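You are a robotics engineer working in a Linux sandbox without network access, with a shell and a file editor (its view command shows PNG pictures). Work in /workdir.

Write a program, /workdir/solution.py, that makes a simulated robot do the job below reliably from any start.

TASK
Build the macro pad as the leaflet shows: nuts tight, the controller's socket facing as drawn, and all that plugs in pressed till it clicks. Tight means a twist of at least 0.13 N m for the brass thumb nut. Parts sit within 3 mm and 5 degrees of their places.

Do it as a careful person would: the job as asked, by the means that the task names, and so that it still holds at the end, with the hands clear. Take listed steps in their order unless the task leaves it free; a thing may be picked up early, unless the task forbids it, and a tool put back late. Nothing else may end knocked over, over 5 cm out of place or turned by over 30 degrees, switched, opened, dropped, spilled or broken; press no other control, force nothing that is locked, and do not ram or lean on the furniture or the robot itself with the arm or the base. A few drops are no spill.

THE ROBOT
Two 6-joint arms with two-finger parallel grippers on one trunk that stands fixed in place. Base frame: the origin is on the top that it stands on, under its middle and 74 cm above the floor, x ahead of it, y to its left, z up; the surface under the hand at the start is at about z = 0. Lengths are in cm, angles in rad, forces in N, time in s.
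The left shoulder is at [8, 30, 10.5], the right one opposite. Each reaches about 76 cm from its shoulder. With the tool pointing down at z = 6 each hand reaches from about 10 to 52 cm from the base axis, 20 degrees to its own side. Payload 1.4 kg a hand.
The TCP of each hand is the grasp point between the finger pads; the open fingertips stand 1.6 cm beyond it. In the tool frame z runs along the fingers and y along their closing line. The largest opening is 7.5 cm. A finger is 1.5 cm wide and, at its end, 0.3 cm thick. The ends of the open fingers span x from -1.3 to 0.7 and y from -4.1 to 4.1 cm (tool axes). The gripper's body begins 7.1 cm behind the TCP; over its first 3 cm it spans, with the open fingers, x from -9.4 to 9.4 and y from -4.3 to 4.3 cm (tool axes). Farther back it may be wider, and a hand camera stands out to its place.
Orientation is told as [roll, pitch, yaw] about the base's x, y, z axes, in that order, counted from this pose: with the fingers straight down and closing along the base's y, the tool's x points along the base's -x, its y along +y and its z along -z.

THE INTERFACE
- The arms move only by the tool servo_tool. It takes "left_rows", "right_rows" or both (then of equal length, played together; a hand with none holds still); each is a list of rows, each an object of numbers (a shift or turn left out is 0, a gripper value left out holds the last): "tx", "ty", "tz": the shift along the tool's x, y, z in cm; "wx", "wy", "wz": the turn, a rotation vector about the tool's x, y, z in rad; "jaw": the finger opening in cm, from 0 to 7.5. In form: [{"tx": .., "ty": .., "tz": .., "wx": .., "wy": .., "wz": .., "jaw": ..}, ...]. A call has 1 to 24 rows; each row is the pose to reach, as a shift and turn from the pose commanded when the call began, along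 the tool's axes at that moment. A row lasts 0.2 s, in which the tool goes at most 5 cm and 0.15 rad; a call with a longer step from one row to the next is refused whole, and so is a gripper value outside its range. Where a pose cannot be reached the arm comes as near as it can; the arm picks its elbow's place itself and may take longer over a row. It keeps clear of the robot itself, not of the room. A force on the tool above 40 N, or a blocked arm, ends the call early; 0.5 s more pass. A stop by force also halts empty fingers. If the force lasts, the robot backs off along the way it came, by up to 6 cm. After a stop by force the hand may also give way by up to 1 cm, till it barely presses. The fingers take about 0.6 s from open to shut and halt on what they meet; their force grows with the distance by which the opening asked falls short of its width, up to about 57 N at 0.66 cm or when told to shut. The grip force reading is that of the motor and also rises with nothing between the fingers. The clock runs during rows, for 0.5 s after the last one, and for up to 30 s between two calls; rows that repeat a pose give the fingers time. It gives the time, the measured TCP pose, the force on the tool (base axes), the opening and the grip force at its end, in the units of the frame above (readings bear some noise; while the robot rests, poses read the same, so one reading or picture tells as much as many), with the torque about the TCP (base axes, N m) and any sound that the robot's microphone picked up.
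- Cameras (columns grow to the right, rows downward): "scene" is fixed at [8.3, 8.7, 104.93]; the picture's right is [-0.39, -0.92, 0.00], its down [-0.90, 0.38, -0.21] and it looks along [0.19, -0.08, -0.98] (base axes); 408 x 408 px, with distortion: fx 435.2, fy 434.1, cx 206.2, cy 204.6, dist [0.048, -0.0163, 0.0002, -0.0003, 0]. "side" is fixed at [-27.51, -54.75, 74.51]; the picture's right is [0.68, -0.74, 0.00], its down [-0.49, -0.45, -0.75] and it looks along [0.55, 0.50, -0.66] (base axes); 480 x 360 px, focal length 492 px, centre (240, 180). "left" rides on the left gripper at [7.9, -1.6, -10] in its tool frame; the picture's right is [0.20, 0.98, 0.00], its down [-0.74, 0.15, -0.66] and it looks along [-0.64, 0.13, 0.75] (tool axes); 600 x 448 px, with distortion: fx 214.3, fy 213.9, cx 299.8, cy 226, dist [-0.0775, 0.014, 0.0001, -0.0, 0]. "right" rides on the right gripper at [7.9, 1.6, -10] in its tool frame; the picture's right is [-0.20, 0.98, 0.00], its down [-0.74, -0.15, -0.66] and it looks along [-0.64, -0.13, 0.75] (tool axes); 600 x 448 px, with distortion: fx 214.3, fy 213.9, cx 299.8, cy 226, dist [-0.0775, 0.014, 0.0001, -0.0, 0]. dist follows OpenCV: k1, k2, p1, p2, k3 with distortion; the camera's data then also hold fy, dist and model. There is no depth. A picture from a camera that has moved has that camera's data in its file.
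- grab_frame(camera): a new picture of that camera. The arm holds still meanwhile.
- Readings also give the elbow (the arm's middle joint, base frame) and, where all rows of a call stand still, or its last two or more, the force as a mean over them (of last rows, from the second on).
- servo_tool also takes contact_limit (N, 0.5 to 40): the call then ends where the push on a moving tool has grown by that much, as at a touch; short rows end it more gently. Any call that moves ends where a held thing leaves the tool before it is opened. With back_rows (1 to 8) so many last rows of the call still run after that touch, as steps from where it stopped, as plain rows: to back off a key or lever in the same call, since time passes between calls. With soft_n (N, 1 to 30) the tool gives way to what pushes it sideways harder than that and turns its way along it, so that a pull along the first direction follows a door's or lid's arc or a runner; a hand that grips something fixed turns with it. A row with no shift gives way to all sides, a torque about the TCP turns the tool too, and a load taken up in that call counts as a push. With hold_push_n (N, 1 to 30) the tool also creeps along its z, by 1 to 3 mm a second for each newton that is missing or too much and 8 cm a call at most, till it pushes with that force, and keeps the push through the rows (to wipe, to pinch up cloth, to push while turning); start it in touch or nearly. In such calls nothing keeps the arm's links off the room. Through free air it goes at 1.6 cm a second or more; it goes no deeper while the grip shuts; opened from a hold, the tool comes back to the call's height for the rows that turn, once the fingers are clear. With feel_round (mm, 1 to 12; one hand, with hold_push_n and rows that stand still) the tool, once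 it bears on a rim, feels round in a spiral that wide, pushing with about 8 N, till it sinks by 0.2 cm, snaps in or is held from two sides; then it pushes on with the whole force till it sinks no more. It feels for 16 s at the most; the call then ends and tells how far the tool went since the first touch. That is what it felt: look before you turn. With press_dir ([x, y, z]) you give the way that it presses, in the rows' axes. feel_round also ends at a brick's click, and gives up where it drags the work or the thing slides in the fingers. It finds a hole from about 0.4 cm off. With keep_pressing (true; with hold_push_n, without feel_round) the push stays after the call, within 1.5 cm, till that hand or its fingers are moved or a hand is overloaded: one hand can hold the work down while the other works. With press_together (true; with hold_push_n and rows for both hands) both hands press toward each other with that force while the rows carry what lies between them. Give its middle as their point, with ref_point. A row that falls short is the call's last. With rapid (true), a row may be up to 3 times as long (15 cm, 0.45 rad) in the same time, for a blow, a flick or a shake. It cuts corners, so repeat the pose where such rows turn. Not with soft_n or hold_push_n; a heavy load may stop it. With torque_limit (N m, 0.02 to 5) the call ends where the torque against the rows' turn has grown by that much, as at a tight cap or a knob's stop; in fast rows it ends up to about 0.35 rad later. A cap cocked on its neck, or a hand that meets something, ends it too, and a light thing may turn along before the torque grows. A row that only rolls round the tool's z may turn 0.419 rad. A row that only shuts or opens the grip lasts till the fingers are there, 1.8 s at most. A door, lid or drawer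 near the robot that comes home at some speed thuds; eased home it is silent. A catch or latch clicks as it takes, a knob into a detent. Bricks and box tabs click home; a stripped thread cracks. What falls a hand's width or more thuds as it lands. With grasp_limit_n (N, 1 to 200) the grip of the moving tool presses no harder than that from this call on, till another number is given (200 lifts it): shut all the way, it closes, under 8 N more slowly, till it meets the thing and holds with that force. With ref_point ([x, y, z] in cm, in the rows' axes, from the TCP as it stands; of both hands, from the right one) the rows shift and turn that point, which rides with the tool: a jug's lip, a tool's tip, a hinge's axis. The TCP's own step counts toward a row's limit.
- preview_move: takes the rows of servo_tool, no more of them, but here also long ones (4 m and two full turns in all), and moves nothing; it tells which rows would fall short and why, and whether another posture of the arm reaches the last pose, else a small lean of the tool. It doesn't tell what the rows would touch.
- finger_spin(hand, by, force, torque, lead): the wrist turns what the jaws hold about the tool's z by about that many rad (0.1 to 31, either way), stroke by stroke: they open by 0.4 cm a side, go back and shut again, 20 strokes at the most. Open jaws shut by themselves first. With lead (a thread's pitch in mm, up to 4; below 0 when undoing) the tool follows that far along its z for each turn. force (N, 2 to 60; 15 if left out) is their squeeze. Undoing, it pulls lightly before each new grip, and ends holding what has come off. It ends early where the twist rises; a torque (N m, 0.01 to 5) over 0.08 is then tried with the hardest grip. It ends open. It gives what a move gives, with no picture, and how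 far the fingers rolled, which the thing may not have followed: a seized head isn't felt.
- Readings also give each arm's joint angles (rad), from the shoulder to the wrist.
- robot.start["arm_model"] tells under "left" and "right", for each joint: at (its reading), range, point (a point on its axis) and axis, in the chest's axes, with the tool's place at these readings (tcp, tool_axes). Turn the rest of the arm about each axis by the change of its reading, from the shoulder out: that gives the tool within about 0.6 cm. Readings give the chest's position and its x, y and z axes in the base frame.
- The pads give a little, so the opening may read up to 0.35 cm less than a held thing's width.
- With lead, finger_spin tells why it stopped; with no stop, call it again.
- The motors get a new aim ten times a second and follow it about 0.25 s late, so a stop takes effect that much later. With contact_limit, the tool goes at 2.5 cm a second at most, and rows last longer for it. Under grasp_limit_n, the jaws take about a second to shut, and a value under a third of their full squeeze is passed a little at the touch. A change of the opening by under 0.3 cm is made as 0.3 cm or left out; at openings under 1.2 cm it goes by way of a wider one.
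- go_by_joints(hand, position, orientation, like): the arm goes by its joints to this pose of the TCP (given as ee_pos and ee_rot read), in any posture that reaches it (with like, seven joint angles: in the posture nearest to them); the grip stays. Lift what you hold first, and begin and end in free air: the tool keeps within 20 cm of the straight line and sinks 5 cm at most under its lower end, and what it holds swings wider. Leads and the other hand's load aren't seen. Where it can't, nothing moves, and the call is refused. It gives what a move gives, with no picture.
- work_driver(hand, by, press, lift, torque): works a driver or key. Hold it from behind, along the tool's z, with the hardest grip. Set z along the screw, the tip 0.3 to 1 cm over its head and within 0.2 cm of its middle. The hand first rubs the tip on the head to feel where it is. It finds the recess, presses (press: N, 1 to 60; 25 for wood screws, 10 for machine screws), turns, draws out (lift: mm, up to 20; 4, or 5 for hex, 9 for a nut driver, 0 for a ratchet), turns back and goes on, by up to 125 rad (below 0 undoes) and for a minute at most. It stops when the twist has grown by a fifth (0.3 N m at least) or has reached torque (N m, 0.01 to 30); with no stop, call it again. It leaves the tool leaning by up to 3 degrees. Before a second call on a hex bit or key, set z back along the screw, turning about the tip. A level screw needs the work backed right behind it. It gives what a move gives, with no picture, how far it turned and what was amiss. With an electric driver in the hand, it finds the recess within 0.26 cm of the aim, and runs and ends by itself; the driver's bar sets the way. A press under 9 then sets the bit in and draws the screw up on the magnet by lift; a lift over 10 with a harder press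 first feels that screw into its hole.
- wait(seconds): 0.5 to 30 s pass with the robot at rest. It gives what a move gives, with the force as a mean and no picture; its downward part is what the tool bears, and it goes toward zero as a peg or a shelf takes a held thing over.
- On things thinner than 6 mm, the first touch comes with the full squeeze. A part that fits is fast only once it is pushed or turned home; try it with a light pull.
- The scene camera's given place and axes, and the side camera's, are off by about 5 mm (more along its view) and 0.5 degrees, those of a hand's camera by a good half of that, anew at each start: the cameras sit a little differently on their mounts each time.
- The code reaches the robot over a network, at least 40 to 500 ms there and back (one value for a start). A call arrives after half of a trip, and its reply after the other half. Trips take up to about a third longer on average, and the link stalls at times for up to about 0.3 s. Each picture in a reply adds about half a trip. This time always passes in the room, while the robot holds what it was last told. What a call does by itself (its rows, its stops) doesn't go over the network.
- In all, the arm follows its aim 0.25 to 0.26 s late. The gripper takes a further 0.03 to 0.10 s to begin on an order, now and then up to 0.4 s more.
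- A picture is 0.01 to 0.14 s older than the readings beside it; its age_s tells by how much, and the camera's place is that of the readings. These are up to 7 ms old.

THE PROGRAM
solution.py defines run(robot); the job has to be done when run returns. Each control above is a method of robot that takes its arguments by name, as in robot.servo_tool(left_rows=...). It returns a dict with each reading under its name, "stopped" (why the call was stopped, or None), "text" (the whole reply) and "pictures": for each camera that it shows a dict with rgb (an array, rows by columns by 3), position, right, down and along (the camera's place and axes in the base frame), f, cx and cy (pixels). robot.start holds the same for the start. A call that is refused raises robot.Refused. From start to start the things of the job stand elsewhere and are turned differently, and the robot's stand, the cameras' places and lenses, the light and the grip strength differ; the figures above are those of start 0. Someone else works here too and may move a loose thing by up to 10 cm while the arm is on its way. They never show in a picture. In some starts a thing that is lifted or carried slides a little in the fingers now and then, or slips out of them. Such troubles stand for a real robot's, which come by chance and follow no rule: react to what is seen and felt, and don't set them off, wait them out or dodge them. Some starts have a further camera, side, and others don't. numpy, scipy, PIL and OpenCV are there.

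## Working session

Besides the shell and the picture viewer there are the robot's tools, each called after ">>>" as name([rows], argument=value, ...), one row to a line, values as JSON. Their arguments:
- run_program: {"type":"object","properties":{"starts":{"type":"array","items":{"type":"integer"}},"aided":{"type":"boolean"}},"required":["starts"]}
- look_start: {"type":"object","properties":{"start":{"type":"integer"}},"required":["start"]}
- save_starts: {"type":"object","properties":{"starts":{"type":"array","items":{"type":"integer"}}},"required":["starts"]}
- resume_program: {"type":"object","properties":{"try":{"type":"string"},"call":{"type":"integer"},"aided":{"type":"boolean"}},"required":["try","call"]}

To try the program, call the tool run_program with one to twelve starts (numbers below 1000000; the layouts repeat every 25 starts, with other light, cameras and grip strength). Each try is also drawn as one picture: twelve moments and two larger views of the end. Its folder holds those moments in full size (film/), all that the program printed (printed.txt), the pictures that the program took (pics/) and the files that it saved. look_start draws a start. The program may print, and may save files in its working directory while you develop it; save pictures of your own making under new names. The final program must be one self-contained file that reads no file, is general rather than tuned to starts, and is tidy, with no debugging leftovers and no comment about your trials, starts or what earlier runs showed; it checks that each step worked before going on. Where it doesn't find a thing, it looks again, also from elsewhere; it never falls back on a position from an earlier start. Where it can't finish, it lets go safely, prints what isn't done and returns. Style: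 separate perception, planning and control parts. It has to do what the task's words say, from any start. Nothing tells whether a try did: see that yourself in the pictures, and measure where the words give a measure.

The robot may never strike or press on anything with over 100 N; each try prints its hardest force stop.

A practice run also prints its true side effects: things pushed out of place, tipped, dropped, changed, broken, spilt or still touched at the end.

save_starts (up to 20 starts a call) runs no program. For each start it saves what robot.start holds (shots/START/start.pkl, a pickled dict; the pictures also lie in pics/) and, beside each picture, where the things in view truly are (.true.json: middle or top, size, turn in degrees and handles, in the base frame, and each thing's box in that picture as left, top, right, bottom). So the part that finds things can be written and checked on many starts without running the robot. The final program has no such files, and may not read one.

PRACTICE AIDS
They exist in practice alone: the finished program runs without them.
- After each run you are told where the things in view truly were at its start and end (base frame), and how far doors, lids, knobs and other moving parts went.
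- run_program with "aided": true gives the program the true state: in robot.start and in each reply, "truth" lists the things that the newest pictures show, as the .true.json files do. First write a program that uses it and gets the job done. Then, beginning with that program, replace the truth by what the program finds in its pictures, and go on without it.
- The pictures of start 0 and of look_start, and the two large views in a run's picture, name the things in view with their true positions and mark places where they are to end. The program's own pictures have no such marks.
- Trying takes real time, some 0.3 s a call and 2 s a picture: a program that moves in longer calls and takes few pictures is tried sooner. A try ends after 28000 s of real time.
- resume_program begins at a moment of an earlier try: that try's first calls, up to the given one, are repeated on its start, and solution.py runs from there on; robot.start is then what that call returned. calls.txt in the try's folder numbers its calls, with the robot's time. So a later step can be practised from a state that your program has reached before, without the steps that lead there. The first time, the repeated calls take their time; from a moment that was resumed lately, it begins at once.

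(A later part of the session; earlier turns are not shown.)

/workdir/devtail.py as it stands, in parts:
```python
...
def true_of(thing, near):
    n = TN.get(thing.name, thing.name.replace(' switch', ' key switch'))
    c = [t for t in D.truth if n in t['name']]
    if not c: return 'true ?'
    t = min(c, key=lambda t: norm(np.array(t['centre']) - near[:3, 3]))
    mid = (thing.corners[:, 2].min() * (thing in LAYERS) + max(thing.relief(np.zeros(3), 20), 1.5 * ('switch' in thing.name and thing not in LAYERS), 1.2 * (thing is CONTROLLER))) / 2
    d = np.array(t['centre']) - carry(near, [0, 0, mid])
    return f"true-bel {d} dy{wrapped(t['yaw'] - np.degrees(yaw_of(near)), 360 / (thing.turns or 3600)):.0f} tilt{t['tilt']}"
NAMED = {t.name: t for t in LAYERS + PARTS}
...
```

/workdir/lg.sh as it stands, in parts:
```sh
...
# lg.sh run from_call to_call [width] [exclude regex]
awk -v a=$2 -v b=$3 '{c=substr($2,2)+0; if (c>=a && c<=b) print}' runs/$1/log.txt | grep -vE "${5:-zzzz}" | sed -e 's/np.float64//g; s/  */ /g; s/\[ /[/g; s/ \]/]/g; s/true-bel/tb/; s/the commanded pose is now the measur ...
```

```bash
cd /workdir; for d in runs/062*; do echo "## $d"; grep -E "TROUBLE|EXCEPTION|GAVE|DONE|ENOUGH|end real|leant|SHOVE|SWING|home False|TOP|seek False" $d/log.txt | sed -e 's/np.float64//g; s/  */ /g; s/\[ /[/g; s/ \]/]/g; s/true-bel/tb/' | cut -c1-150; done
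```

```text
## runs/062_start52
 797.4 c522 TROUBLE something beside the display is in the fingers' way ['attempt', 'insert', 'fetch', 'take', 'close_on']
1233.0 c870 DONE
1240.2 c872 end real 2262 s
## runs/062_start53
 111.6 c50 TROUBLE the base has slipped ['set_up_base', 'put_aside', 'take', 'follow', 'play']
 168.9 c93 TROUBLE the cork sheet has slipped ['thread', 'look_past', 'travel', 'follow', 'play']
 176.4 c101 SHOVE cork sheet [12.5 -14.82 0.72] y-40 t5.1 0.0 right [array([13.33, -13.83, 3.02])] [-1.28 -1.53 -0.]
1068.0 c691 TROUBLE the yellow switch has slipped ['insert', 'touch_rim', 'travel', 'follow', 'play']
1476.0 c988 seek False 42 [-0.18 0.02 1.04] [-0.17 -0.01 1.04] W1.04 [-0.2 0.08 1.03] [-0.26 0.07 1.03] W1.03 [-0.21 0.12 1.03] [-0.15 0.1 1.02] W1.02
1495.1 c1004 DONE
1497.8 c1005 end real 2929 s
## runs/062_start54
 824.2 c575 home False [-0.05 -0.06 0.2] w2.89 gf49.2 F[-2.1, -0.5, -0.6] tb [-0.05 0.18 0.11] dy-1 tilt2
 837.4 c587 TOP True [0.33 0.12 0.77] w0.59 gf0.1 F[0.7, -0.6, 1.9] tb [-0.23 0.57 -0.56] dy-2 tilt0
1197.8 c859 DONE
1200.1 c860 end real 2257 s
## runs/062_start55
 931.0 c467 seek False 14 [0.13 -0.06 0.51] [-0.3 -0.02 0.48] [-0.09 -0. 0.51] [0.07 -0.02 0.49] [0.03 0.01 0.49] [0.06 -0.01 0.48] [-0.07 0.09 0.48] 
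 974.8 c489 seek False 14 [0.03 -0.11 0.5] [-0.06 0.03 0.49] [-0.07 0.07 0.5] [0.15 0.06 0.47] [0.1 0.01 0.48] [-0.08 -0.06 0.48] [-0.03 0.08 0.5] [0.
1017.9 c511 seek False 14 [0.14 0.03 0.51] [-0.16 0.06 0.54] [-0.11 0.03 0.53] [0. 0.01 0.45] [0.07 -0.09 0.53] [0.11 -0.05 0.53] [-0.09 0.08 0.51] [-
1059.9 c532 seek False 14 [0.06 -0.13 0.45] [-0.01 0.03 0.46] [0.01 0.03 0.46] [-0.12 -0.03 0.45] [0.05 -0.05 0.45] [0.03 -0.03 0.45] [0. 0.09 0.46] [
1059.9 c532 TROUBLE the controller does not go into its seat ['_run_module_as_main', '_run_code', '<module>', 'attempt', 'insert']
1169.4 c603 home False [-0.08 -0.02 0.07] w2.85 gf49.6 F[0.0, -0.6, 7.7] tb [-0.04 -0.19 0.28] dy-0 tilt6
1186.5 c615 TOP True [-0.19 -0.12 0.7] w0.51 gf0.1 F[1.6, 0.9, 3.1] tb [0.03 -0.33 -0.46] dy-4 tilt0
1339.0 c697 seek False 14 [0.04 -0.11 0.48] [-0.11 -0.16 0.48] [-0.05 -0.24 0.5] [-0.09 -0.08 0.49] [0.15 -0.23 0.52] [0.06 -0.11 0.5] [0.17 -0.07 0.4
1381.9 c719 seek False 14 [-0.05 -0.3 0.52] [0.01 -0.16 0.53] [-0.13 -0.1 0.5] [0.01 -0.05 0.51] [0.13 -0.06 0.51] [-0. -0.13 0.5] [0.08 -0.14 0.5] [-
1423.8 c740 seek False 14 [-0.15 -0.02 0.48] [0.1 -0.15 0.48] [-0.03 -0.13 0.47] [-0.07 -0.23 0.46] [0.16 -0.13 0.48] [0.02 -0.12 0.47] [0.05 -0.12 0.
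1465.7 c761 seek False 14 [-0.04 -0.16 0.51] [0.05 -0.1 0.52] [-0.17 -0.1 0.49] [0. -0.12 0.49] [0.13 -0.14 0.52] [0.05 -0.2 0.5] [-0.11 -0.25 0.5] [-
1465.7 c761 TROUBLE the yellow switch does not go into its seat ['_run_module_as_main', '_run_code', '<module>', 'attempt', 'insert']
1788.0 c948 seek False 14 [0.05 0.08 0.31] [-0.04 0.06 0.34] [-0.03 0.03 0.34] [-0. 0.02 0.34] [0. 0.02 0.32] [-0.01 0.02 0.34] [-0.03 0.02 0.35] [-0.
1890.8 c1016 DONE
1896.4 c1017 end real 3562 s
## runs/062_start64
 236.2 c168 TROUBLE the top frame has slipped ['lay', 'lower', 'thread', 'follow', 'play']
 238.3 c171 SHOVE top frame [22.31 -6.09 1.38] y8 t24.1 0.0 right [array([21.7 , -1.83, 3.61]), array([22.3 , -6.03, 3.61])] [0.76 -5.35 -0.]
 262.1 c181 SHOVE top frame [22.48 -8.65 0.31] y8 t0.1 0.0 right [array([22.22, -6.87, 2.38])] [0.77 -5.34 -0.]
 888.0 c595 home False [-0.16 0.53 -0.4] w2.93 gf53.7 F[-1.2, -2.4, 6.8] tb [1.21 0.2 0.16] dy5 tilt3
 922.6 c617 seek False 14 [-0.13 0.05 0.34] [-0.04 0.28 0.44] [-0.09 0.5 0.49] [-0.06 0.11 0.37] [-0.18 0.42 0.37] [-0.02 -0.02 0.35] [-0.14 0.24 0.42
 948.1 c635 home False [0.06 0.43 0.13] w2.91 gf52.5 F[0.4, -1.1, 6.1] tb [1.63 0.2 -0.38] dy4 tilt2
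 961.3 c648 TOP False [-0.75 0.56 0.44] w0.63 gf0.6 F[-0.7, -1.9, 4.9] tb [2.45 0.2 -0.69] dy4 tilt2
 972.2 c659 TROUBLE the fingers have missed the display ['<module>', 'attempt', 'insert', 'press_home', 'close_on']
1048.3 c701 TROUBLE the display is not to be seen ['attempt', 'insert', 'fetch', 'uncover', 'locate']
1139.1 c745 TROUBLE the display is not to be seen ['attempt', 'insert', 'fetch', 'uncover', 'locate']
1213.9 c784 TROUBLE the display is not to be seen ['attempt', 'insert', 'fetch', 'uncover', 'locate']
1287.2 c822 TROUBLE the display is not to be seen ['attempt', 'insert', 'fetch', 'uncover', 'locate']
1367.0 c862 TROUBLE the display is not to be seen ['attempt', 'insert', 'fetch', 'uncover', 'locate']
1452.2 c905 TROUBLE the display is not to be seen ['attempt', 'insert', 'fetch', 'uncover', 'locate']
1452.2 c905 GAVE UP
1535.8 c971 seek False 14 [-0.17 0.1 0.88] [0.1 -0.02 0.85] [0.16 -0.06 0.85] [0.09 -0.06 0.86] [-0.13 -0.13 0.85] [-0.03 0.07 0.84] [-0.05 -0.05 0.84
1570.7 c993 seek False 14 [0.08 0.01 0.5] [-0.03 0.1 0.49] [-0.18 -0.14 0.48] [-0.02 -0.03 0.5] [0.01 -0.16 0.48] [-0. 0.04 0.49] [-0.17 0.04 0.51] [0
1604.9 c1014 seek False 14 [-0.07 0.04 0.55] [0.01 0. 0.52] [-0.03 -0.02 0.53] [0.14 0.02 0.52] [0.07 -0.06 0.53] [0.02 0.02 0.53] [-0.09 -0.15 0.53] 
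1637.3 c1033 seek False 14 [-0.01 0. 0.5] [0.07 -0. 0.5] [0.01 -0.04 0.49] [0.09 0.12 0.48] [-0.05 0.1 0.51] [-0.19 -0.09 0.51] [-0.19 -0.15 0.48] [-0
1637.3 c1033 TROUBLE the red switch does not go into its seat ['_run_module_as_main', '_run_code', '<module>', 'attempt', 'insert']
1706.9 c1083 seek False 14 [-0.04 -0.01 0.83] [0.16 0.09 0.81] [0.03 -0.09 0.81] [0.13 0.09 0.8] [0.07 0.1 0.81] [-0.11 -0.07 0.83] [-0.08 0.12 0.84] 
1741.6 c1105 seek False 14 [0.16 0.06 0.5] [-0.05 -0.11 0.52] [-0.07 0.16 0.51] [0.04 0.18 0.5] [-0.15 -0.05 0.51] [-0.09 -0.07 0.51] [-0.07 -0.08 0.5
1774.8 c1125 seek False 14 [-0.15 0.08 0.51] [0.05 -0.03 0.51] [-0.04 -0.04 0.5] [0.15 0.13 0.5] [0.04 0.02 0.5] [0.03 0.11 0.51] [-0.04 -0.12 0.52] [
1809.2 c1146 seek False 14 [0.02 -0.01 0.54] [-0.05 -0.14 0.52] [0.09 0.1 0.51] [0.07 0.22 0.53] [-0.03 0.12 0.53] [-0.17 -0.1 0.52] [-0.11 0.03 0.53]
1809.2 c1146 TROUBLE the red switch does not go into its seat ['_run_module_as_main', '_run_code', '<module>', 'attempt', 'insert']
1871.5 c1188 seek False 14 [-0.05 0.09 0.83] [-0.02 -0.05 0.86] [0.03 0. 0.84] [0.21 -0.01 0.83] [-0.11 -0.15 0.85] [0.1 -0.13 0.81] [-0.03 0.14 0.82]
1906.5 c1210 seek False 14 [0.05 -0.1 0.49] [0.07 0.07 0.49] [-0.12 0.03 0.5] [-0.09 0.02 0.5] [-0.05 0.12 0.48] [-0.18 -0.06 0.47] [0.01 -0.02 0.48] 
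1941.3 c1232 seek False 14 [0.11 0.06 0.53] [-0.15 -0.12 0.52] [-0.1 -0.07 0.51] [-0.05 -0. 0.5] [0.04 0. 0.51] [-0.04 0.17 0.51] [-0.03 -0.1 0.53] [0
1976.0 c1254 seek False 14 [-0.09 -0.11 0.49] [0.02 0.07 0.5] [0.08 0.05 0.49] [0.04 0.06 0.49] [0.06 -0.01 0.47] [-0.18 -0.09 0.51] [-0.1 -0.02 0.49]
1976.0 c1254 TROUBLE the red switch does not go into its seat ['_run_module_as_main', '_run_code', '<module>', 'attempt', 'insert']
2048.9 c1302 seek False 14 [0.07 0.04 0.85] [0.03 0.03 0.85] [-0.01 -0.09 0.87] [-0.05 -0.07 0.87] [-0.16 0.18 0.85] [-0.1 0.07 0.86] [0.05 0.04 0.84]
2082.1 c1322 seek False 14 [-0.09 0.1 0.48] [0.02 -0.13 0.49] [0.04 -0.11 0.5] [0.02 -0.15 0.5] [-0.05 0.17 0.48] [0.01 0. 0.49] [0.13 0.02 0.49] [-0.
2115.4 c1342 seek False 14 [0.01 -0.05 0.53] [-0.09 0.06 0.53] [0.01 0.03 0.52] [0.15 0.03 0.51] [0.1 -0. 0.5] [-0.07 -0.07 0.53] [-0.11 0.24 0.49] [-
2150.1 c1364 seek False 14 [-0.02 -0.1 0.5] [-0.06 0.06 0.47] [0.03 0.08 0.49] [-0. -0.07 0.49] [0.08 -0.07 0.49] [-0.14 0.13 0.49] [0.13 0.06 0.46] [
2150.1 c1364 TROUBLE the red switch does not go into its seat ['_run_module_as_main', '_run_code', '<module>', 'attempt', 'insert']
2220.3 c1415 seek False 14 [0.13 -0.03 0.77] [-0.02 0.14 0.75] [-0.07 -0.19 0.76] [-0.09 -0.18 0.76] [-0.08 -0.05 0.75] [0.01 -0.03 0.74] [-0.02 0.1 0
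2255.2 c1437 seek False 14 [-0.02 0.14 0.52] [0. -0.14 0.53] [0.05 -0.18 0.52] [-0.03 -0.05 0.51] [0.01 0. 0.52] [0.03 0.11 0.52] [0.13 -0.11 0.5] [-0
2290.0 c1459 seek False 14 [-0.02 0.03 0.51] [0.02 -0. 0.52] [0.1 -0.21 0.54] [-0.06 -0.09 0.52] [0.08 -0.14 0.51] [0.02 0.11 0.51] [0.02 0.02 0.51] [
2322.5 c1478 seek False 14 [-0.21 0.03 0.51] [0.08 -0.17 0.5] [-0.05 0.19 0.5] [0.04 -0.07 0.49] [0.02 0.02 0.48] [0.05 -0.05 0.49] [-0.08 0.02 0.5] [
2322.5 c1478 TROUBLE the red switch does not go into its seat ['_run_module_as_main', '_run_code', '<module>', 'attempt', 'insert']
2353.1 c1501 TROUBLE the red switch has slipped ['insert', 'touch_rim', 'travel', 'follow', 'play']
2433.3 c1546 TROUBLE there is no way to move the red switch ['attempt', 'insert', 'fetch', 'uncover', 'put_aside']
2433.3 c1546 GAVE UP
2484.0 c1579 home False [-0.07 0.1 0.28] w1.37 gf54.1 F[0.3, -2.1, 6.9] tb [-0.08 0.04 0.32] dy-0 tilt4
2493.9 c1589 TOP True [-0.09 -0.03 0.36] w0.51 gf0.1 F[1.1, 0.4, 2.4] tb [-0.07 0.06 -0.26] dy0 tilt0
2579.0 c1674 TROUBLE the green switch does not go into its seat ['_run_module_as_main', '_run_code', '<module>', 'attempt', 'insert']
2657.9 c1755 TROUBLE the green switch does not go into its seat ['_run_module_as_main', '_run_code', '<module>', 'attempt', 'insert']
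2684.3 c1777 TROUBLE stopped in row 1 (right hand): the force on the tool passed its limit at 40 N (the readings are from after the stop); the command
2770.2 c1860 TROUBLE the green switch does not go into its seat ['_run_module_as_main', '_run_code', '<module>', 'attempt', 'insert']
2859.2 c1942 TROUBLE the green switch does not go into its seat ['_run_module_as_main', '_run_code', '<module>', 'attempt', 'insert']
2936.3 c2019 TROUBLE the green switch does not go into its seat ['_run_module_as_main', '_run_code', '<module>', 'attempt', 'insert']
3037.8 c2111 TROUBLE the green switch does not go into its seat ['_run_module_as_main', '_run_code', '<module>', 'attempt', 'insert']
3037.8 c2111 GAVE UP
3082.5 c2144 home False [0.34 0.54 -0.02] w1.37 gf54.1 F[-1.3, -2.2, 8.0] tb [-0.25 -0.04 0.61] dy-0 tilt3
3139.0 c2192 home False [0.12 0.46 -0.69] w1.65 gf46.2 F[-0.1, -2.7, 5.3] tb [-0.31 0.02 0.59] dy-1 tilt2
3176.8 c2220 ENOUGH
3176.8 c2220 end real 6004 s
## runs/062_start65
 254.0 c150 TROUBLE the spacer has slipped ['thread', 'look_past', 'travel', 'follow', 'play']
 383.1 c237 TROUBLE the top frame does not lie flat on the stack ['_run_module_as_main', '_run_code', '<module>', 'attempt', 'lay']
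 939.9 c522 TROUBLE the controller has slipped ['insert', 'touch_rim', 'travel', 'follow', 'play']
1086.1 c619 TROUBLE the display has slipped ['put_aside', 'put_down', 'settle', 'follow', 'play']
1180.5 c681 seek False 14 [-0.03 -0.05 0.4] [0.02 -0.03 0.38] [0.1 0.02 0.36] [0.04 0.04 0.36] [-0.06 0.09 0.37] [0.22 0.03 0.36] [0.05 -0.06 0.37] [0
1606.0 c973 DONE
1610.9 c974 end real 2725 s
## runs/062_start67
 553.6 c335 TROUBLE something beside the nut is in the fingers' way ['attempt', 'insert', 'fetch', 'take', 'close_on']
 991.3 c602 seek False 14 [-0.03 -0.13 0.5] [-0.04 -0.04 0.47] [0. 0.11 0.48] [0.02 0.03 0.48] [0.16 0.04 0.49] [-0.13 0.02 0.48] [0.06 -0.15 0.51] [0
1027.9 c624 seek False 14 [0.01 0.08 0.49] [-0.01 -0.18 0.48] [-0.06 -0.08 0.49] [0.01 -0.02 0.49] [0.08 0.01 0.46] [-0.11 0.03 0.47] [0.09 -0.12 0.47
1063.9 c645 seek False 14 [-0.01 0. 0.5] [-0. -0.09 0.52] [0.02 0.02 0.49] [-0.14 0.08 0.49] [0. -0.09 0.49] [0.1 0.07 0.47] [-0.17 -0.01 0.49] [0.09 
1403.5 c908 seek False 14 [0.26 0.09 0.32] [0.41 0.07 0.33] [0.24 0.1 0.31] [0.39 0.07 0.35] [0.2 0.12 0.34] [0.41 0.09 0.32] [0.39 0.11 0.32] [0.43 0
1504.4 c985 DONE
1509.0 c986 end real 2755 s
## runs/062_start68
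 344.8 c212 TROUBLE the top frame has slipped ['lay', 'lower', 'thread', 'nudge', 'play']
 347.3 c215 SHOVE top frame [31.35 -10.26 1.3] y90 t22.3 0.0 right [array([27.01, -10.25, 3.61]), array([31.01, -10.26, 3.61])] [5.4 -0.02 -0.]
 368.8 c224 SHOVE top frame [33.28 -10.35 0.38] y90 t0.1 1.2 right [array([31.48, -10.95, 2.31])] [5.4 -0.02 -0.]
 382.6 c232 SHOVE top frame [33.19 -10.2 0.34] y90 t0.1 1.6 left [array([31.39, -9.38, 2.18])] [5.4 -0.01 0.]
 403.9 c241 SHOVE top frame [33.14 -10.08 0.25] y90 t0.5 2.4 right [array([31.34, -10.08, 2.33])] [5.4 -0.02 -0.]
 425.9 c251 SHOVE top frame [33.12 -10.4 0.3] y90 t0.3 2.0 right [array([31.31, -11. , 2.25])] [5.4 -0.02 -0.]
 439.8 c259 SHOVE top frame [33.11 -10.14 0.39] y90 t1.2 3.2 left [array([31.31, -9.32, 2.28])] [5.4 -0. 0.]
 461.4 c268 SHOVE top frame [33.21 -10.1 0.38] y90 t0.1 4.4 right [array([31.41, -10.7 , 2.32])] [5.4 -0.01 0.]
 483.5 c278 SHOVE top frame [33.13 -10.18 0.39] y90 t1.1 4.3 right [array([31.33, -10.99, 2.27])] [5.4 -0. 0.]
 502.0 c287 TROUBLE the top frame could not be taken ['<module>', 'attempt', 'lay', 'lower', 'fetch']
 502.0 c287 SHOVE top frame [33.14 -10.18 0.3] y90 t0.3 4.4 left [array([31.34, -9.57, 2.24])] [5.4 0.01 0.]
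 522.5 c296 SHOVE top frame [33.06 -10.16 0.32] y90 t0.2 5.3 left [array([31.27, -9.15, 2.02])] [5.4 -0.03 -0.]
 536.7 c304 SHOVE top frame [33.18 -10.1 0.36] y90 t0.7 6.1 left [array([31.38, -9.09, 2.08])] [5.4 -0.01 -0.]
 550.7 c312 SHOVE top frame [33.14 -10.19 0.38] y90 t0.2 5.6 right [array([31.33, -10.99, 2.23])] [5.4 -0.02 0.]
 573.3 c322 SHOVE top frame [33.2 -10.35 0.34] y90 t0.5 6.2 right [array([31.4 , -10.03, 2.4])] [5.4 -0.02 0.]
 593.6 c331 SHOVE top frame [33.12 -10.13 0.36] y90 t0.3 6.4 right [array([31.32, -10.13, 2.42])] [5.4 0.01 -0.]
 612.6 c340 SHOVE top frame [33.2 -10.37 0.38] y90 t0.2 7.0 right [array([31.4 , -10.05, 2.42])] [5.4 -0.02 -0.]
 627.8 c348 SHOVE top frame [33.14 -10.29 0.34] y90 t0.8 7.7 left [array([31.34, -9.29, 2.07])] [5.4 -0. 0.]
 649.5 c357 TROUBLE the top frame could not be taken ['<module>', 'attempt', 'lay', 'lower', 'fetch']
 649.5 c357 SHOVE top frame [33.15 -10.22 0.35] y90 t0.1 8.6 right [array([31.35, -9.9 , 2.38])] [5.4 -0.02 -0.]
 673.2 c367 SHOVE top frame [33.1 -10.36 0.38] y90 t1.8 7.8 right [array([31.3 , -10.04, 2.49])] [5.4 -0.01 0.]
 688.0 c375 SHOVE top frame [33.18 -10.27 0.39] y90 t0.5 9.9 right [array([31.38, -11.07, 2.22])] [5.4 -0.02 0.]
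 712.6 c385 SHOVE top frame [33.15 -10.36 0.36] y90 t0.3 9.4 right [array([31.35, -10.04, 2.4])] [5.4 -0.04 -0.]
 730.9 c394 SHOVE top frame [33.17 -10.28 0.33] y90 t0.3 10.9 left [array([31.37, -9.27, 2.03])] [5.4 -0.01 -0.]
 751.6 c403 SHOVE top frame [33.09 -10.3 0.33] y90 t0.1 10.3 right [array([31.29, -11.29, 2.03])] [5.4 -0.03 -0.]
 773.6 c413 SHOVE top frame [33.15 -10.34 0.35] y90 t0.3 11.3 right [array([31.35, -10.95, 2.3])] [5.4 -0. 0.]
 797.8 c423 SHOVE top frame [33.22 -10.4 0.31] y90 t0.4 9.7 right [array([31.42, -11. , 2.25])] [5.4 -0.03 0.]
 821.6 c433 TROUBLE the top frame could not be taken ['<module>', 'attempt', 'lay', 'lower', 'fetch']
 821.6 c433 SHOVE top frame [33.21 -10.49 0.36] y90 t0.2 9.7 right [array([31.4 , -11.08, 2.3])] [5.4 -0.03 0.]
 840.4 c442 SHOVE top frame [33.16 -10.29 0.26] y90 t0.4 12.5 left [array([31.36, -9.28, 1.97])] [5.4 -0. -0.]
 860.9 c451 SHOVE top frame [33.17 -10.25 0.35] y90 t0.2 12.8 right [array([31.37, -11.06, 2.19])] [5.4 -0.01 0.]
 883.7 c461 SHOVE top frame [33.17 -10.39 0.34] y90 t0.7 12.4 right [array([31.37, -10.99, 2.31])] [5.4 -0.02 0.]
 898.0 c469 SHOVE top frame [33.18 -10.45 0.32] y90 t0.7 11.8 right [array([31.38, -10.13, 2.38])] [5.4 -0.01 0.]
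 918.0 c478 SHOVE top frame [33.08 -10.28 0.33] y90 t0.3 14.1 left [array([31.28, -9.27, 2.04])] [5.4 0. -0.]
 938.4 c487 SHOVE top frame [33.09 -10.29 0.36] y90 t0.3 15.4 right [array([31.3 , -9.67, 2.32])] [5.4 -0.03 0.]
 961.2 c497 SHOVE top frame [33.18 -10.34 0.38] y90 t0.4 15.6 right [array([31.38, -10.94, 2.32])] [5.4 -0.01 0.]
 975.2 c505 TROUBLE the top frame could not be taken ['<module>', 'attempt', 'lay', 'lower', 'fetch']
 975.2 c505 SHOVE top frame [33.17 -10.37 0.36] y90 t0.9 15.8 right [array([31.37, -10.05, 2.43])] [5.4 -0.01 0.]
 989.9 c513 SHOVE top frame [33.08 -10.51 0.38] y90 t0.4 14.2 right [array([31.28, -10.19, 2.42])] [5.4 -0.04 0.]
1003.2 c521 SHOVE top frame [33.22 -10.52 0.35] y90 t0.7 14.5 right [array([31.42, -11.12, 2.32])] [5.4 -0.02 -0.]
1022.1 c530 SHOVE top frame [33.22 -10.51 0.23] y90 t0.5 15.6 right [array([31.41, -11.11, 2.19])] [5.4 -0.03 -0.]
1040.5 c539 SHOVE top frame [33.23 -10.54 0.25] y90 t0.3 16.9 right [array([31.42, -11.14, 2.2])] [5.4 -0.03 0.]
1064.7 c549 SHOVE top frame [33.16 -10.59 0.38] y90 t0.5 16.9 right [array([31.36, -11.18, 2.34])] [5.4 -0.05 -0.]
1082.9 c558 SHOVE top frame [33.21 -10.5 0.27] y90 t0.4 17.4 right [array([31.41, -10.19, 2.32])] [5.4 -0.02 -0.]
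1103.2 c567 SHOVE top frame [33.17 -10.59 0.32] y90 t0.5 18.8 right [array([31.37, -11.19, 2.28])] [5.4 -0.02 0.]
1118.2 c575 TROUBLE the top frame could not be taken ['<module>', 'attempt', 'lay', 'lower', 'fetch']
1118.2 c575 SHOVE top frame [33.17 -10.53 0.32] y90 t0.5 18.8 right [array([31.36, -11.13, 2.27])] [5.4 -0.02 -0.]
1132.5 c583 SHOVE top frame [33.16 -10.53 0.36] y90 t1.0 20.0 right [array([31.36, -11.34, 2.24])] [5.4 -0.01 0.]
1147.6 c591 SHOVE top frame [33.18 -10.55 0.34] y90 t0.5 20.0 right [array([31.37, -11.35, 2.18])] [5.4 -0.04 -0.]
1162.3 c599 SHOVE top frame [33.08 -10.48 0.34] y90 t0.7 20.6 right [array([31.28, -10.17, 2.41])] [5.4 -0.02 0.]
1177.1 c607 SHOVE top frame [33.14 -10.81 0.35] y89 t0.4 18.0 left [array([31.35, -10.19, 2.29])] [5.4 -0.05 -0.]
1199.2 c617 SHOVE top frame [33.26 -10.53 0.39] y90 t0.3 20.9 right [array([31.45, -11.13, 2.34])] [5.4 -0.03 -0.]
1221.4 c627 SHOVE top frame [33.2 -10.72 0.27] y90 t0.5 19.8 right [array([31.4 , -11.02, 2.32])] [5.4 -0.02 -0.]
1240.0 c636 SHOVE top frame [33.17 -10.68 0.35] y90 t0.7 20.9 right [array([31.37, -10.07, 2.32])] [5.4 -0. 0.]
1260.0 c645 TROUBLE the top frame could not be taken ['<module>', 'attempt', 'lay', 'lower', 'fetch']
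1260.0 c645 GAVE UP
1263.6 c646 end real 2019 s
## runs/062_start70
 129.7 c71 TROUBLE the fingers have missed the circuit board ['lay', 'lower', 'fetch', 'take', 'close_on']
 149.6 c87 TROUBLE the fingers have missed the circuit board ['lower', 'fetch', 'put_aside', 'take', 'close_on']
 152.2 c90 SHOVE circuit board [24.91 -74.08 0.9] y-176 t15.2 0.2 right [array([24.64, -69.64, 1.86]), array([24.8 , -72.38, 1.86])] [0.12 -2. -0.]
 274.0 c188 TROUBLE the top frame has slipped ['thread', 'look_past', 'travel', 'follow', 'play']
1123.3 c763 DONE
1125.8 c764 end real 2248 s
## runs/062_start72
 312.0 c204 TROUBLE the top frame has slipped ['thread', 'look_past', 'travel', 'follow', 'play']
 352.6 c231 TROUBLE the top frame has slipped ['lay', 'lower', 'thread', 'follow', 'play']
 444.2 c282 TROUBLE the fingers have missed the nut ['attempt', 'insert', 'fetch', 'take', 'close_on']
1005.6 c668 seek False 14 [-0.12 0.06 0.5] [0.07 -0.01 0.48] [0.03 -0.07 0.49] [0.08 -0. 0.48] [0.01 0.17 0.48] [-0.15 -0.14 0.49] [-0.11 -0. 0.49] [-
1292.7 c919 DONE
1295.2 c920 end real 2482 s
## runs/062_start75
 109.2 c49 TROUBLE the base has slipped ['set_up_base', 'put_aside', 'take', 'follow', 'play']
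1537.2 c954 DONE
1540.0 c955 end real 2802 s
## runs/062_start76
 963.7 c670 TROUBLE the fingers have missed the green keycap ['insert', 'fetch', 'put_aside', 'take', 'close_on']
 976.5 c682 TROUBLE the arm did not get there ['insert', 'fetch', 'put_aside', 'take', 'follow']
 976.5 c682 SWING [53.39 -13.2 9.04] y-129 t161.6
 988.1 c687 TROUBLE stopped in row 2 (right hand): the arm was blocked; the commanded pose is now the measured one ['fetch', 'put_aside', 'take', 'fol
1005.6 c704 TROUBLE something beside the green keycap is in the fingers' way ['insert', 'fetch', 'put_aside', 'take', 'close_on']
1115.6 c768 TROUBLE something beside the green keycap is in the fingers' way ['insert', 'fetch', 'put_aside', 'take', 'close_on']
1125.8 c780 TROUBLE something beside the green keycap is in the fingers' way ['insert', 'fetch', 'put_aside', 'take', 'close_on']
1146.6 c796 TROUBLE there is no way to move the green keycap ['attempt', 'insert', 'fetch', 'uncover', 'put_aside']
1146.6 c796 GAVE UP
1183.8 c827 TROUBLE there is no way to move the knob ['<module>', 'attempt', 'insert', 'fetch', 'put_aside']
1183.8 c827 TROUBLE there is no way to move the knob ['<module>', 'attempt', 'insert', 'fetch', 'put_aside']
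1183.8 c827 TROUBLE there is no way to move the knob ['<module>', 'attempt', 'insert', 'fetch', 'put_aside']
1183.8 c827 TROUBLE there is no way to move the knob ['<module>', 'attempt', 'insert', 'fetch', 'put_aside']
1183.8 c827 TROUBLE there is no way to move the knob ['<module>', 'attempt', 'insert', 'fetch', 'put_aside']
1183.8 c827 TROUBLE there is no way to move the knob ['<module>', 'attempt', 'insert', 'fetch', 'put_aside']
1183.8 c827 TROUBLE there is no way to move the knob ['<module>', 'attempt', 'insert', 'fetch', 'put_aside']
1183.8 c827 GAVE UP
1183.8 c827 DONE
1190.0 c828 end real 2200 s
```

```bash
cd /workdir; ls; wc -l src/*; ls runs | tail -15
```

```text
__pycache__
build.sh
ck.py
col.py
dev.py
devtail.py
ed.py
fing.py
harness.py
leaf.py
lg.sh
lib.py
mkdev.sh
mkexp.sh
pics
prep.py
rec.py
runs
shots
show.py
snap
solution.py
src
src_old4
src_old5
src_old6
src_old7
st.py
start0
study1.py
study2.py
study3.py
t.py
t2.py
t2b.py
t3.py
t4.py
t5.py
t6.py
tab.py
tmp
toff.py
toff2.py
tpa.py
tparts.py
tpb.py
tpc.py
tplan.py
v
vw.py
    12 src/00_head.py
   106 src/10_geometry.py
   173 src/20_kinematics.py
   205 src/25_kit.py
   256 src/30_view.py
   199 src/32_plates.py
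   161 src/33_parts.py
   131 src/34_atlas.py
   254 src/40_scene.py
   200 src/50_room.py
   447 src/55_grasps.py
   165 src/60_arm.py
   288 src/65_handler.py
   332 src/70_job.py
  2929 total
059_start51
060_start39
061_start39
062_start52
062_start53
062_start54
062_start55
062_start64
062_start65
062_start67
062_start68
062_start70
062_start72
062_start75
062_start76
```

```bash
cd /workdir; cat src/70_job.py
```

```text
# ================================================================ control: the job

TOUCH, FIRM = 4.0, 9.0               # N with which a part is set on its seat, and worked into its mouth
SINK = 0.5                           # how far below a seat's rim the hand aims, to rest on it as lightly
PLUG_FORCES = (14.0, 22.0, 30.0)
SPIN_JAW, NUT_TIPS = 1.4, 2.6        # the fingers' opening for running a nut down, and their ends' height meanwhile
WINDOW_JAW = 3.4                     # the widest that the fingers open within the top frame's window
SNUG, TIGHT = 0.08, 0.21             # N m
ATTEMPTS = 7


class Fitter:
    """Feels a small part that an arm holds into its seat."""

    def __init__(self, handler, arm, seat, target, usual):
        self.handler, self.arm, self.seat, self.target = handler, arm, seat, target
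        self.pad, self.clicks = handler.scene.pad, arm.clicks
        self.errors = [usual]     # how much lower in the hand parts usually are than they look, and this one at each touch
        self.lowered = 0.0        # how much of that has been allowed for
        self.heights = []         # at which the part has come to rest on the rim
        self.dips = []            # places at which it has stood lower
        self.screwed = False

    def offset(self):
        """Where the part is from its seat, in the pad's axes."""
        return carry(inverse(self.pad), (self.arm.hand @ self.arm.held)[:3, 3]) - self.seat.place

    def hand_at(self, across, height, yaw):
        return self.pad @ shifted(*across, height) @ self.target @ flat_pose(yaw=yaw) @ inverse(self.arm.held)

    def clicked(self):
        return self.arm.clicks > self.clicks

    def depth(self):
        """How far the part is below the rim."""
        return max(self.seat.rim, np.median(self.heights)) - self.offset()[2]

    def sunk(self):
        return self.clicked() or self.depth() > min(0.6 * self.seat.drop, 0.28)

    def touch_rim(self, across, yaw):
        """Sets the part down a little beside its seat, where its height is known, and so finds how it lies in the hand.

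        False if the height leaves it in doubt what the part stands on.
        """
        arm, seat = self.arm, self.seat
        clear = PAD_TOP + 0.7 - seat.place[2]
        self.handler.travel(arm, self.hand_at(across, clear, yaw))
        self.pad = see_pad(self.handler.scene, self.handler.look(arm))
        arm.settle(self.hand_at(across, clear - 0.5, yaw), 0.12, 7.0)
        arm.follow([self.hand_at(across, seat.rim + 0.3, yaw)], stride=0.7)
        arm.press(TOUCH)
        self.pad = see_pad(self.handler.scene, self.handler.look(arm))
        error = self.offset()[2] - seat.rim + self.lowered
        expected = min(self.errors, key=lambda earlier: abs(earlier - error))
        dipped, perched = -0.42 < error - expected < -0.17, error - expected > 0.35
        self.dips += [self.offset()[:2]] * int(dipped)
        self.errors += [error] * int(not perched)
        lower = (error if -0.17 <= error - expected < 0.19 else expected) - self.lowered
        ray = arm.held[:3, 3] - arm.body.camera_in_hand()[:3, 3]
        arm.held = shifted(*ray * lower / ray[2]) @ arm.held
        self.heights, self.lowered = [seat.rim], self.lowered + lower
        return self.clicked() or not (dipped or perched)

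    def work_in(self):
        """Coaxes a part that has caught in its seat's mouth to sink."""
        if self.seat.part is KNOB:
            self.arm.nudge(list(disc(0.45, 0)[::3]) + [(0, 0, 0)])
        elif self.depth() > 0.07:
            self.arm.press(FIRM, twist=0.07)
            if not self.sunk():
                self.arm.press(TOUCH)

    def seek(self, search, hops):
        """Hops about the seat till the part sinks into it; False if it does not."""
        arm, lift = self.arm, 0.4 + min(self.seat.drop, 0.6)
        aim, lags = np.zeros(2), []      # how far the hand's aim has been shifted, and how the part stood from that
        for _ in range(hops):
            if self.sunk():
                break
            search.missed(self.offset()[:2])
            lags.append(self.offset()[:2] - aim)
            shift = search.best() - np.mean(lags[1:][-3:] or lags, 0) - aim
            aim, across, before = aim + shift, self.pad[:2, :2] @ shift, self.offset()[2]
            arm.nudge([(0, 0, SINK + lift)] + [(*across, z) for z in (SINK + lift, SINK + lift - 0.1, SINK, SINK / 2, 0, 0)])
            if before - self.offset()[2] > 0.7 * self.seat.drop:
                self.dips.append(self.offset()[:2])
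            if -0.42 < self.depth() < 0.07:
                self.heights.append(self.offset()[2])
            if not self.sunk():
                self.work_in()
        return self.sunk()

    def press(self):
        """Presses ever harder till there is a click, and eases off."""
        for force in PLUG_FORCES:
            if not self.clicked():
                self.arm.press(force)
        self.arm.press(2)
        self.arm.nudge([(0, 0, SINK)])

    def press_home(self):
        """Presses the part till it clicks, and lets it go; False, with the part in the hand, if it does not click.

        A part that is askew in the fingers jams or pops out again, so one that has dipped here before is pressed on its top.
        """
        arm, part, grasp, frame = self.arm, self.seat.part, self.arm.grasp, levelled(self.arm.hand @ self.arm.held, 0)
        self.dips.append(self.offset()[:2])
        self.press()
        if not self.clicked() and all(norm(dip - self.dips[-1]) > 0.25 for dip in self.dips[:-1]):
            return False
        self.handler.let_go(arm, WINDOW_JAW)
        if not self.clicked():
            frame = shifted(z=self.seat.place[2] + self.seat.rim - self.seat.drop) @ frame
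            above = tool_pose(carry(frame, [0, 0, part.top + FINGERTIP + 0.4]), yaw_of(frame) + grasp.yaw)
            arm.settle(shifted(z=1.2) @ above, 0.3)
            arm.set_jaw(0.6)
            arm.settle(above, 0.08, tries=4)
            self.press()
            arm.follow([shifted(z=0.6) @ above])
        if not self.clicked():
            arm.thing, arm.held, self.lowered = part, self.handler.close_on(arm, part, frame, grasp, part.top + 0.3), 0.0
        return self.clicked()

    def screw_on(self):
        """Gives a nut its first turn, and lets it go."""
        low, _ = self.handler.planner.stroke(self.arm.body, self.seat, self.pad)
        self.arm.press(TOUCH)
        self.arm.twirl(self.arm.hand[:3, 3], low, None, 0.14, hold_push_n=TOUCH)
        self.screwed = True
        self.handler.let_go(self.arm)
        return True


def see_pad(scene, view, strictly=False):
    """The pad's frame as a view shows it; strictly, None unless the view shows it well."""
    pad, good = scene.pad_in(view)
    if pad is None:
        raise Trouble("the pad is not where it was")
    return pad if good or not strictly else None


class Builder:
    """The leaflet's steps."""

    def __init__(self, robot):
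        self.handler = Handler(robot)
        self.scene, self.planner = self.handler.scene, self.handler.planner
        self.finds = collections.defaultdict(list)      # layer: how far from their places its seats were found
        self.errors = {arm: [0.08, 0.08] for arm in self.handler.arms}      # how far off the heights of the parts in its hand were
        self.filled = set()                             # seats

    def steps(self):
        steps = [("look round", self.handler.survey, ()), ("set up the base", self.set_up_base, ())]
        steps += [(f"lay the {plate.name}", self.lay, (plate,)) for plate in LAYERS[1:]]
        steps.append(("look for the small parts", self.take_stock, ()))
        for which, seat in zip(("first", "second"), NUT_SEATS):
            steps += [(f"start the {which} nut", self.insert, (seat,)), (f"tighten the {which} nut", self.tighten, (seat,))]
        return steps + [(f"plug in the {seat.part.name}", self.insert, (seat,)) for seat in PLUG_SEATS]

    def pad(self):
        self.handler.locate(self.scene.top)
        return self.scene.pad

    def set_up_base(self):
        """Leaves the base where it stands if the hands can work there, and moves it if not.

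        Before that, with no pad in a leaning hand's way yet, the small parts are brought out of cramped places.
        """
        for part in PARTS:
            self.attempt(self.handler.bring_out, (part,))
        self.handler.recover()
        for _ in range(8):
            base = self.handler.uncover(BASE)
            move = self.planner.resiting(base)
            if move is None:
                return self.scene.note_top(BASE, base, self.planner.pad_on(base))
            self.handler.put_aside(BASE, move)
        raise Trouble("there is no place for the base")

    def take_stock(self):
        self.scene.take_stock(self.handler.tour(self.handler.look))

    def look_past(self, arm, target):
        """The pad's frame, seen from beside it, since the plate in the hand would hide it."""
        hand = self.scene.pad @ target @ inverse(arm.held)
        for spot in self.planner.viewpoints(arm.body, self.handler.lens, arm.opening, arm.thing, arm.held, hand)[:3]:
            self.handler.travel(arm, spot)
            pad = see_pad(self.scene, self.handler.look(arm), strictly=True)
            if pad is not None:
                return pad
        self.scene.lose(self.scene.top, self.scene.marks[self.scene.top].frame)
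        raise Trouble("the pad is not to be seen past the plate")

    def is_threaded(self, arm):
        """Whether a view shows both holes of the plate in the hand below the posts' tops."""
        view = self.handler.look(arm)
        holes = carry(view.hand @ arm.held, [(u, 0, -arm.thing.thickness) for u in (-POST_U, POST_U)])
        return view.shows_load and holes[:, 2].max() < POST_TOP - 0.35

    def thread(self, arm, target, across):
        """Lowers the plate in the hand over the posts; gives the pad's frame, or None if the plate stays on top of them."""
        plate, pad = arm.thing, self.look_past(arm, target)
        hand = pad @ shifted(*across, POST_TOP - LAYER_TOP[plate] + plate.thickness) @ target @ inverse(arm.held)
        arm.follow([raised(arm.body, hand, 7.5), shifted(z=1.0) @ hand], stride=2.0)
        arm.settle(shifted(z=0.6) @ hand, 0.12, 9.0)
        arm.follow([shifted(z=-SINK) @ hand], stride=0.4)
        for turn in (1, -1):
            if arm.hand[2, 3] > hand[2, 3] - 0.25:
                arm.nudge(spiral(0.18, 0.45, 3 * turn) + np.clip(hand - arm.hand, -0.3, 0.3)[:3, 3] * [0.7, 0.7, 0])
        if arm.hand[2, 3] < hand[2, 3] - 0.15:
            arm.nudge([(0, 0, -0.2), (0, 0, -0.4)])
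            for _ in range(2):
                if self.is_threaded(arm):
                    return pad
                arm.nudge(spiral(0.2, 0.5, 3) + np.clip(hand - arm.hand, -0.3, 0.3)[:3, 3] * [0.7, 0.7, 0])
        lowest = carry(arm.hand @ arm.held, plate.corners)[:, 2].min()
        arm.follow([shifted(z=PAD_TOP + 1.0 - lowest) @ arm.hand], stride=1.0)
        return None

    def lower(self, plate):
        """Fetches a plate and lets it down over the posts; False if it is not seen to lie flat there."""
        arm, target = self.handler.fetch(plate, self.planner.stack_landings(plate, self.pad()))
        for across in ((0, 0), (0, 0), (0.2, 0), (-0.2, 0), (0, 0.2), (0, -0.2)):
            pad = self.thread(arm, target, across)
            if pad is not None or norm(turn_vector(arm.grasp.hand @ arm.held)) > 0.2:
                break
        if pad is None:
            raise Trouble(f"the {plate.name} does not go over the posts")
        tips = carry(arm.hand, fingertips(arm.opening))[:, 2].min()
        room = min(tips - LAYER_TOP[self.scene.top], (arm.hand @ arm.held)[2, 3] - LAYER_TOP[plate]) - 0.1
        if room > 0.15:
            arm.follow([shifted(z=-room) @ arm.hand], stride=0.5)
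        self.scene.last_seen[plate] = pad @ target
        self.handler.let_go(arm)
        return self.scene.note_laid(plate, pad @ target, pad, self.handler.look(arm))

    def lay(self, plate):
        pad, frame = self.pad(), self.handler.locate(plate)
        home = turned_like(plate, pad @ shifted(z=LAYER_TOP[plate]), frame)
        if lies_at(frame, home):
            self.scene.note_top(plate, frame, pad)
        elif not self.lower(plate):
            raise Trouble(f"the {plate.name} does not lie flat on the stack")

    def insert(self, seat):
        """Brings a part into the mouth of its seat, and presses it home or starts it on its thread."""
        if seat in self.filled:
            return
        arm, target = self.handler.fetch(seat.part, self.planner.seat_landings(seat, self.pad()))
        fitter, finds = Fitter(self.handler, arm, seat, target, np.median(self.errors[arm][-7:])), self.finds[seat.layer]
        middle, aside = np.sum(finds + [(0, 0)], 0) / (len(finds) + 1), 0.22 if seat.part is CONTROLLER else 0.35
        yaws = [0.0, 0.035, -0.035, 0.0]
        try:
            for side in (1, -1) * 4:
                if yaws and fitter.touch_rim(middle + [0, aside * side], yaws[0]):
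                    sunk, found = fitter.seek(SeatSearch(middle, fitter.dips), 14), fitter.offset()[:2]
                    if not sunk:
                        del yaws[0]
                    elif fitter.screw_on() if seat.part is NUT else fitter.press_home():
                        return finds.append(found)
            raise Trouble(f"the {seat.part.name} does not go into its seat")
        finally:
            self.errors[arm] += fitter.errors[1:2]
            if fitter.clicked() or fitter.screwed:
                self.filled.add(seat)
                arm.thing = None

    def reach_nut(self, arm, seat, yaw):
        """Sets the open fingers round a nut on its post; gives the grasp point's place."""
        tips = [seat.place[0], 0, NUT_TIPS + FINGERTIP]
        self.handler.travel(arm, tool_pose(carry(self.scene.pad, tips) + 2.2 * UP, yaw), NUT_OPENING)
        place = carry(see_pad(self.scene, self.handler.look(arm)), tips)
        arm.settle(tool_pose(place + 1.7 * UP, yaw), 0.15)
        arm.follow([tool_pose(place, yaw)], stride=0.7)
        return place

    def tighten(self, seat):
        """Runs a nut down in quick strokes, then pulls it tight in slow ones with the hardest grip."""
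        pad = self.pad()
        arm = min(self.handler.arms, key=lambda arm: min(self.planner.approaches(arm.body, seat, pad), default=(math.inf,))[0]
                  + 0.02 * distance(arm.hand, pad))
        low, high = self.planner.stroke(arm.body, seat, pad)
        self.handler.park(arm.other)
        snug, pulls = False, 0
        for stroke in range(int(75 / (high - low))):
            if stroke % 6 == 0:
                place = self.reach_nut(arm, seat, high)
            arm.settle(tool_pose(place, high), tries=2)
            if snug:
                arm.set_jaw(0)
                snug = arm.twirl(arm.hand[:3, 3], high - 1.1, None, 0.05, torque_limit=TIGHT)
                pulls = pulls + 1 if snug else 0
            else:
                snug = arm.twirl(place, low, SPIN_JAW, 0.36, rapid=True, torque_limit=SNUG)
            arm.set_jaw(NUT_OPENING)
            if pulls == 2:
                return arm.follow([shifted(z=2.5) @ arm.hand])
            arm.twirl(place, high, None, 0.36, rapid=True)
        raise Trouble("the nut does not get tight")

    def attempt(self, step, arguments):
        """Does a step, clearing up and trying again after a trouble; gives the last trouble if it never works."""
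        trouble = None
        for _ in range(ATTEMPTS):
            try:
                self.handler.recover()
                step(*arguments)
                return None
            except Trouble as latest:
                trouble = latest
        return trouble

    def withdraw(self):
        for arm in self.handler.arms:
            self.handler.park(arm)


def run(robot):
    builder = Builder(robot)
    steps = builder.steps()
    for index, (name, step, arguments) in enumerate(steps):
        trouble = builder.attempt(step, arguments)
        if trouble:
            print(f"Could not {name}: {trouble}.")
            print("Not done:", "; ".join(name for name, _, _ in steps[index:]))
            break
    else:
        print("The macro pad is built.")
    trouble = builder.attempt(builder.withdraw, ())
    if trouble:
        print(f"Could not withdraw the hands: {trouble}.")
```

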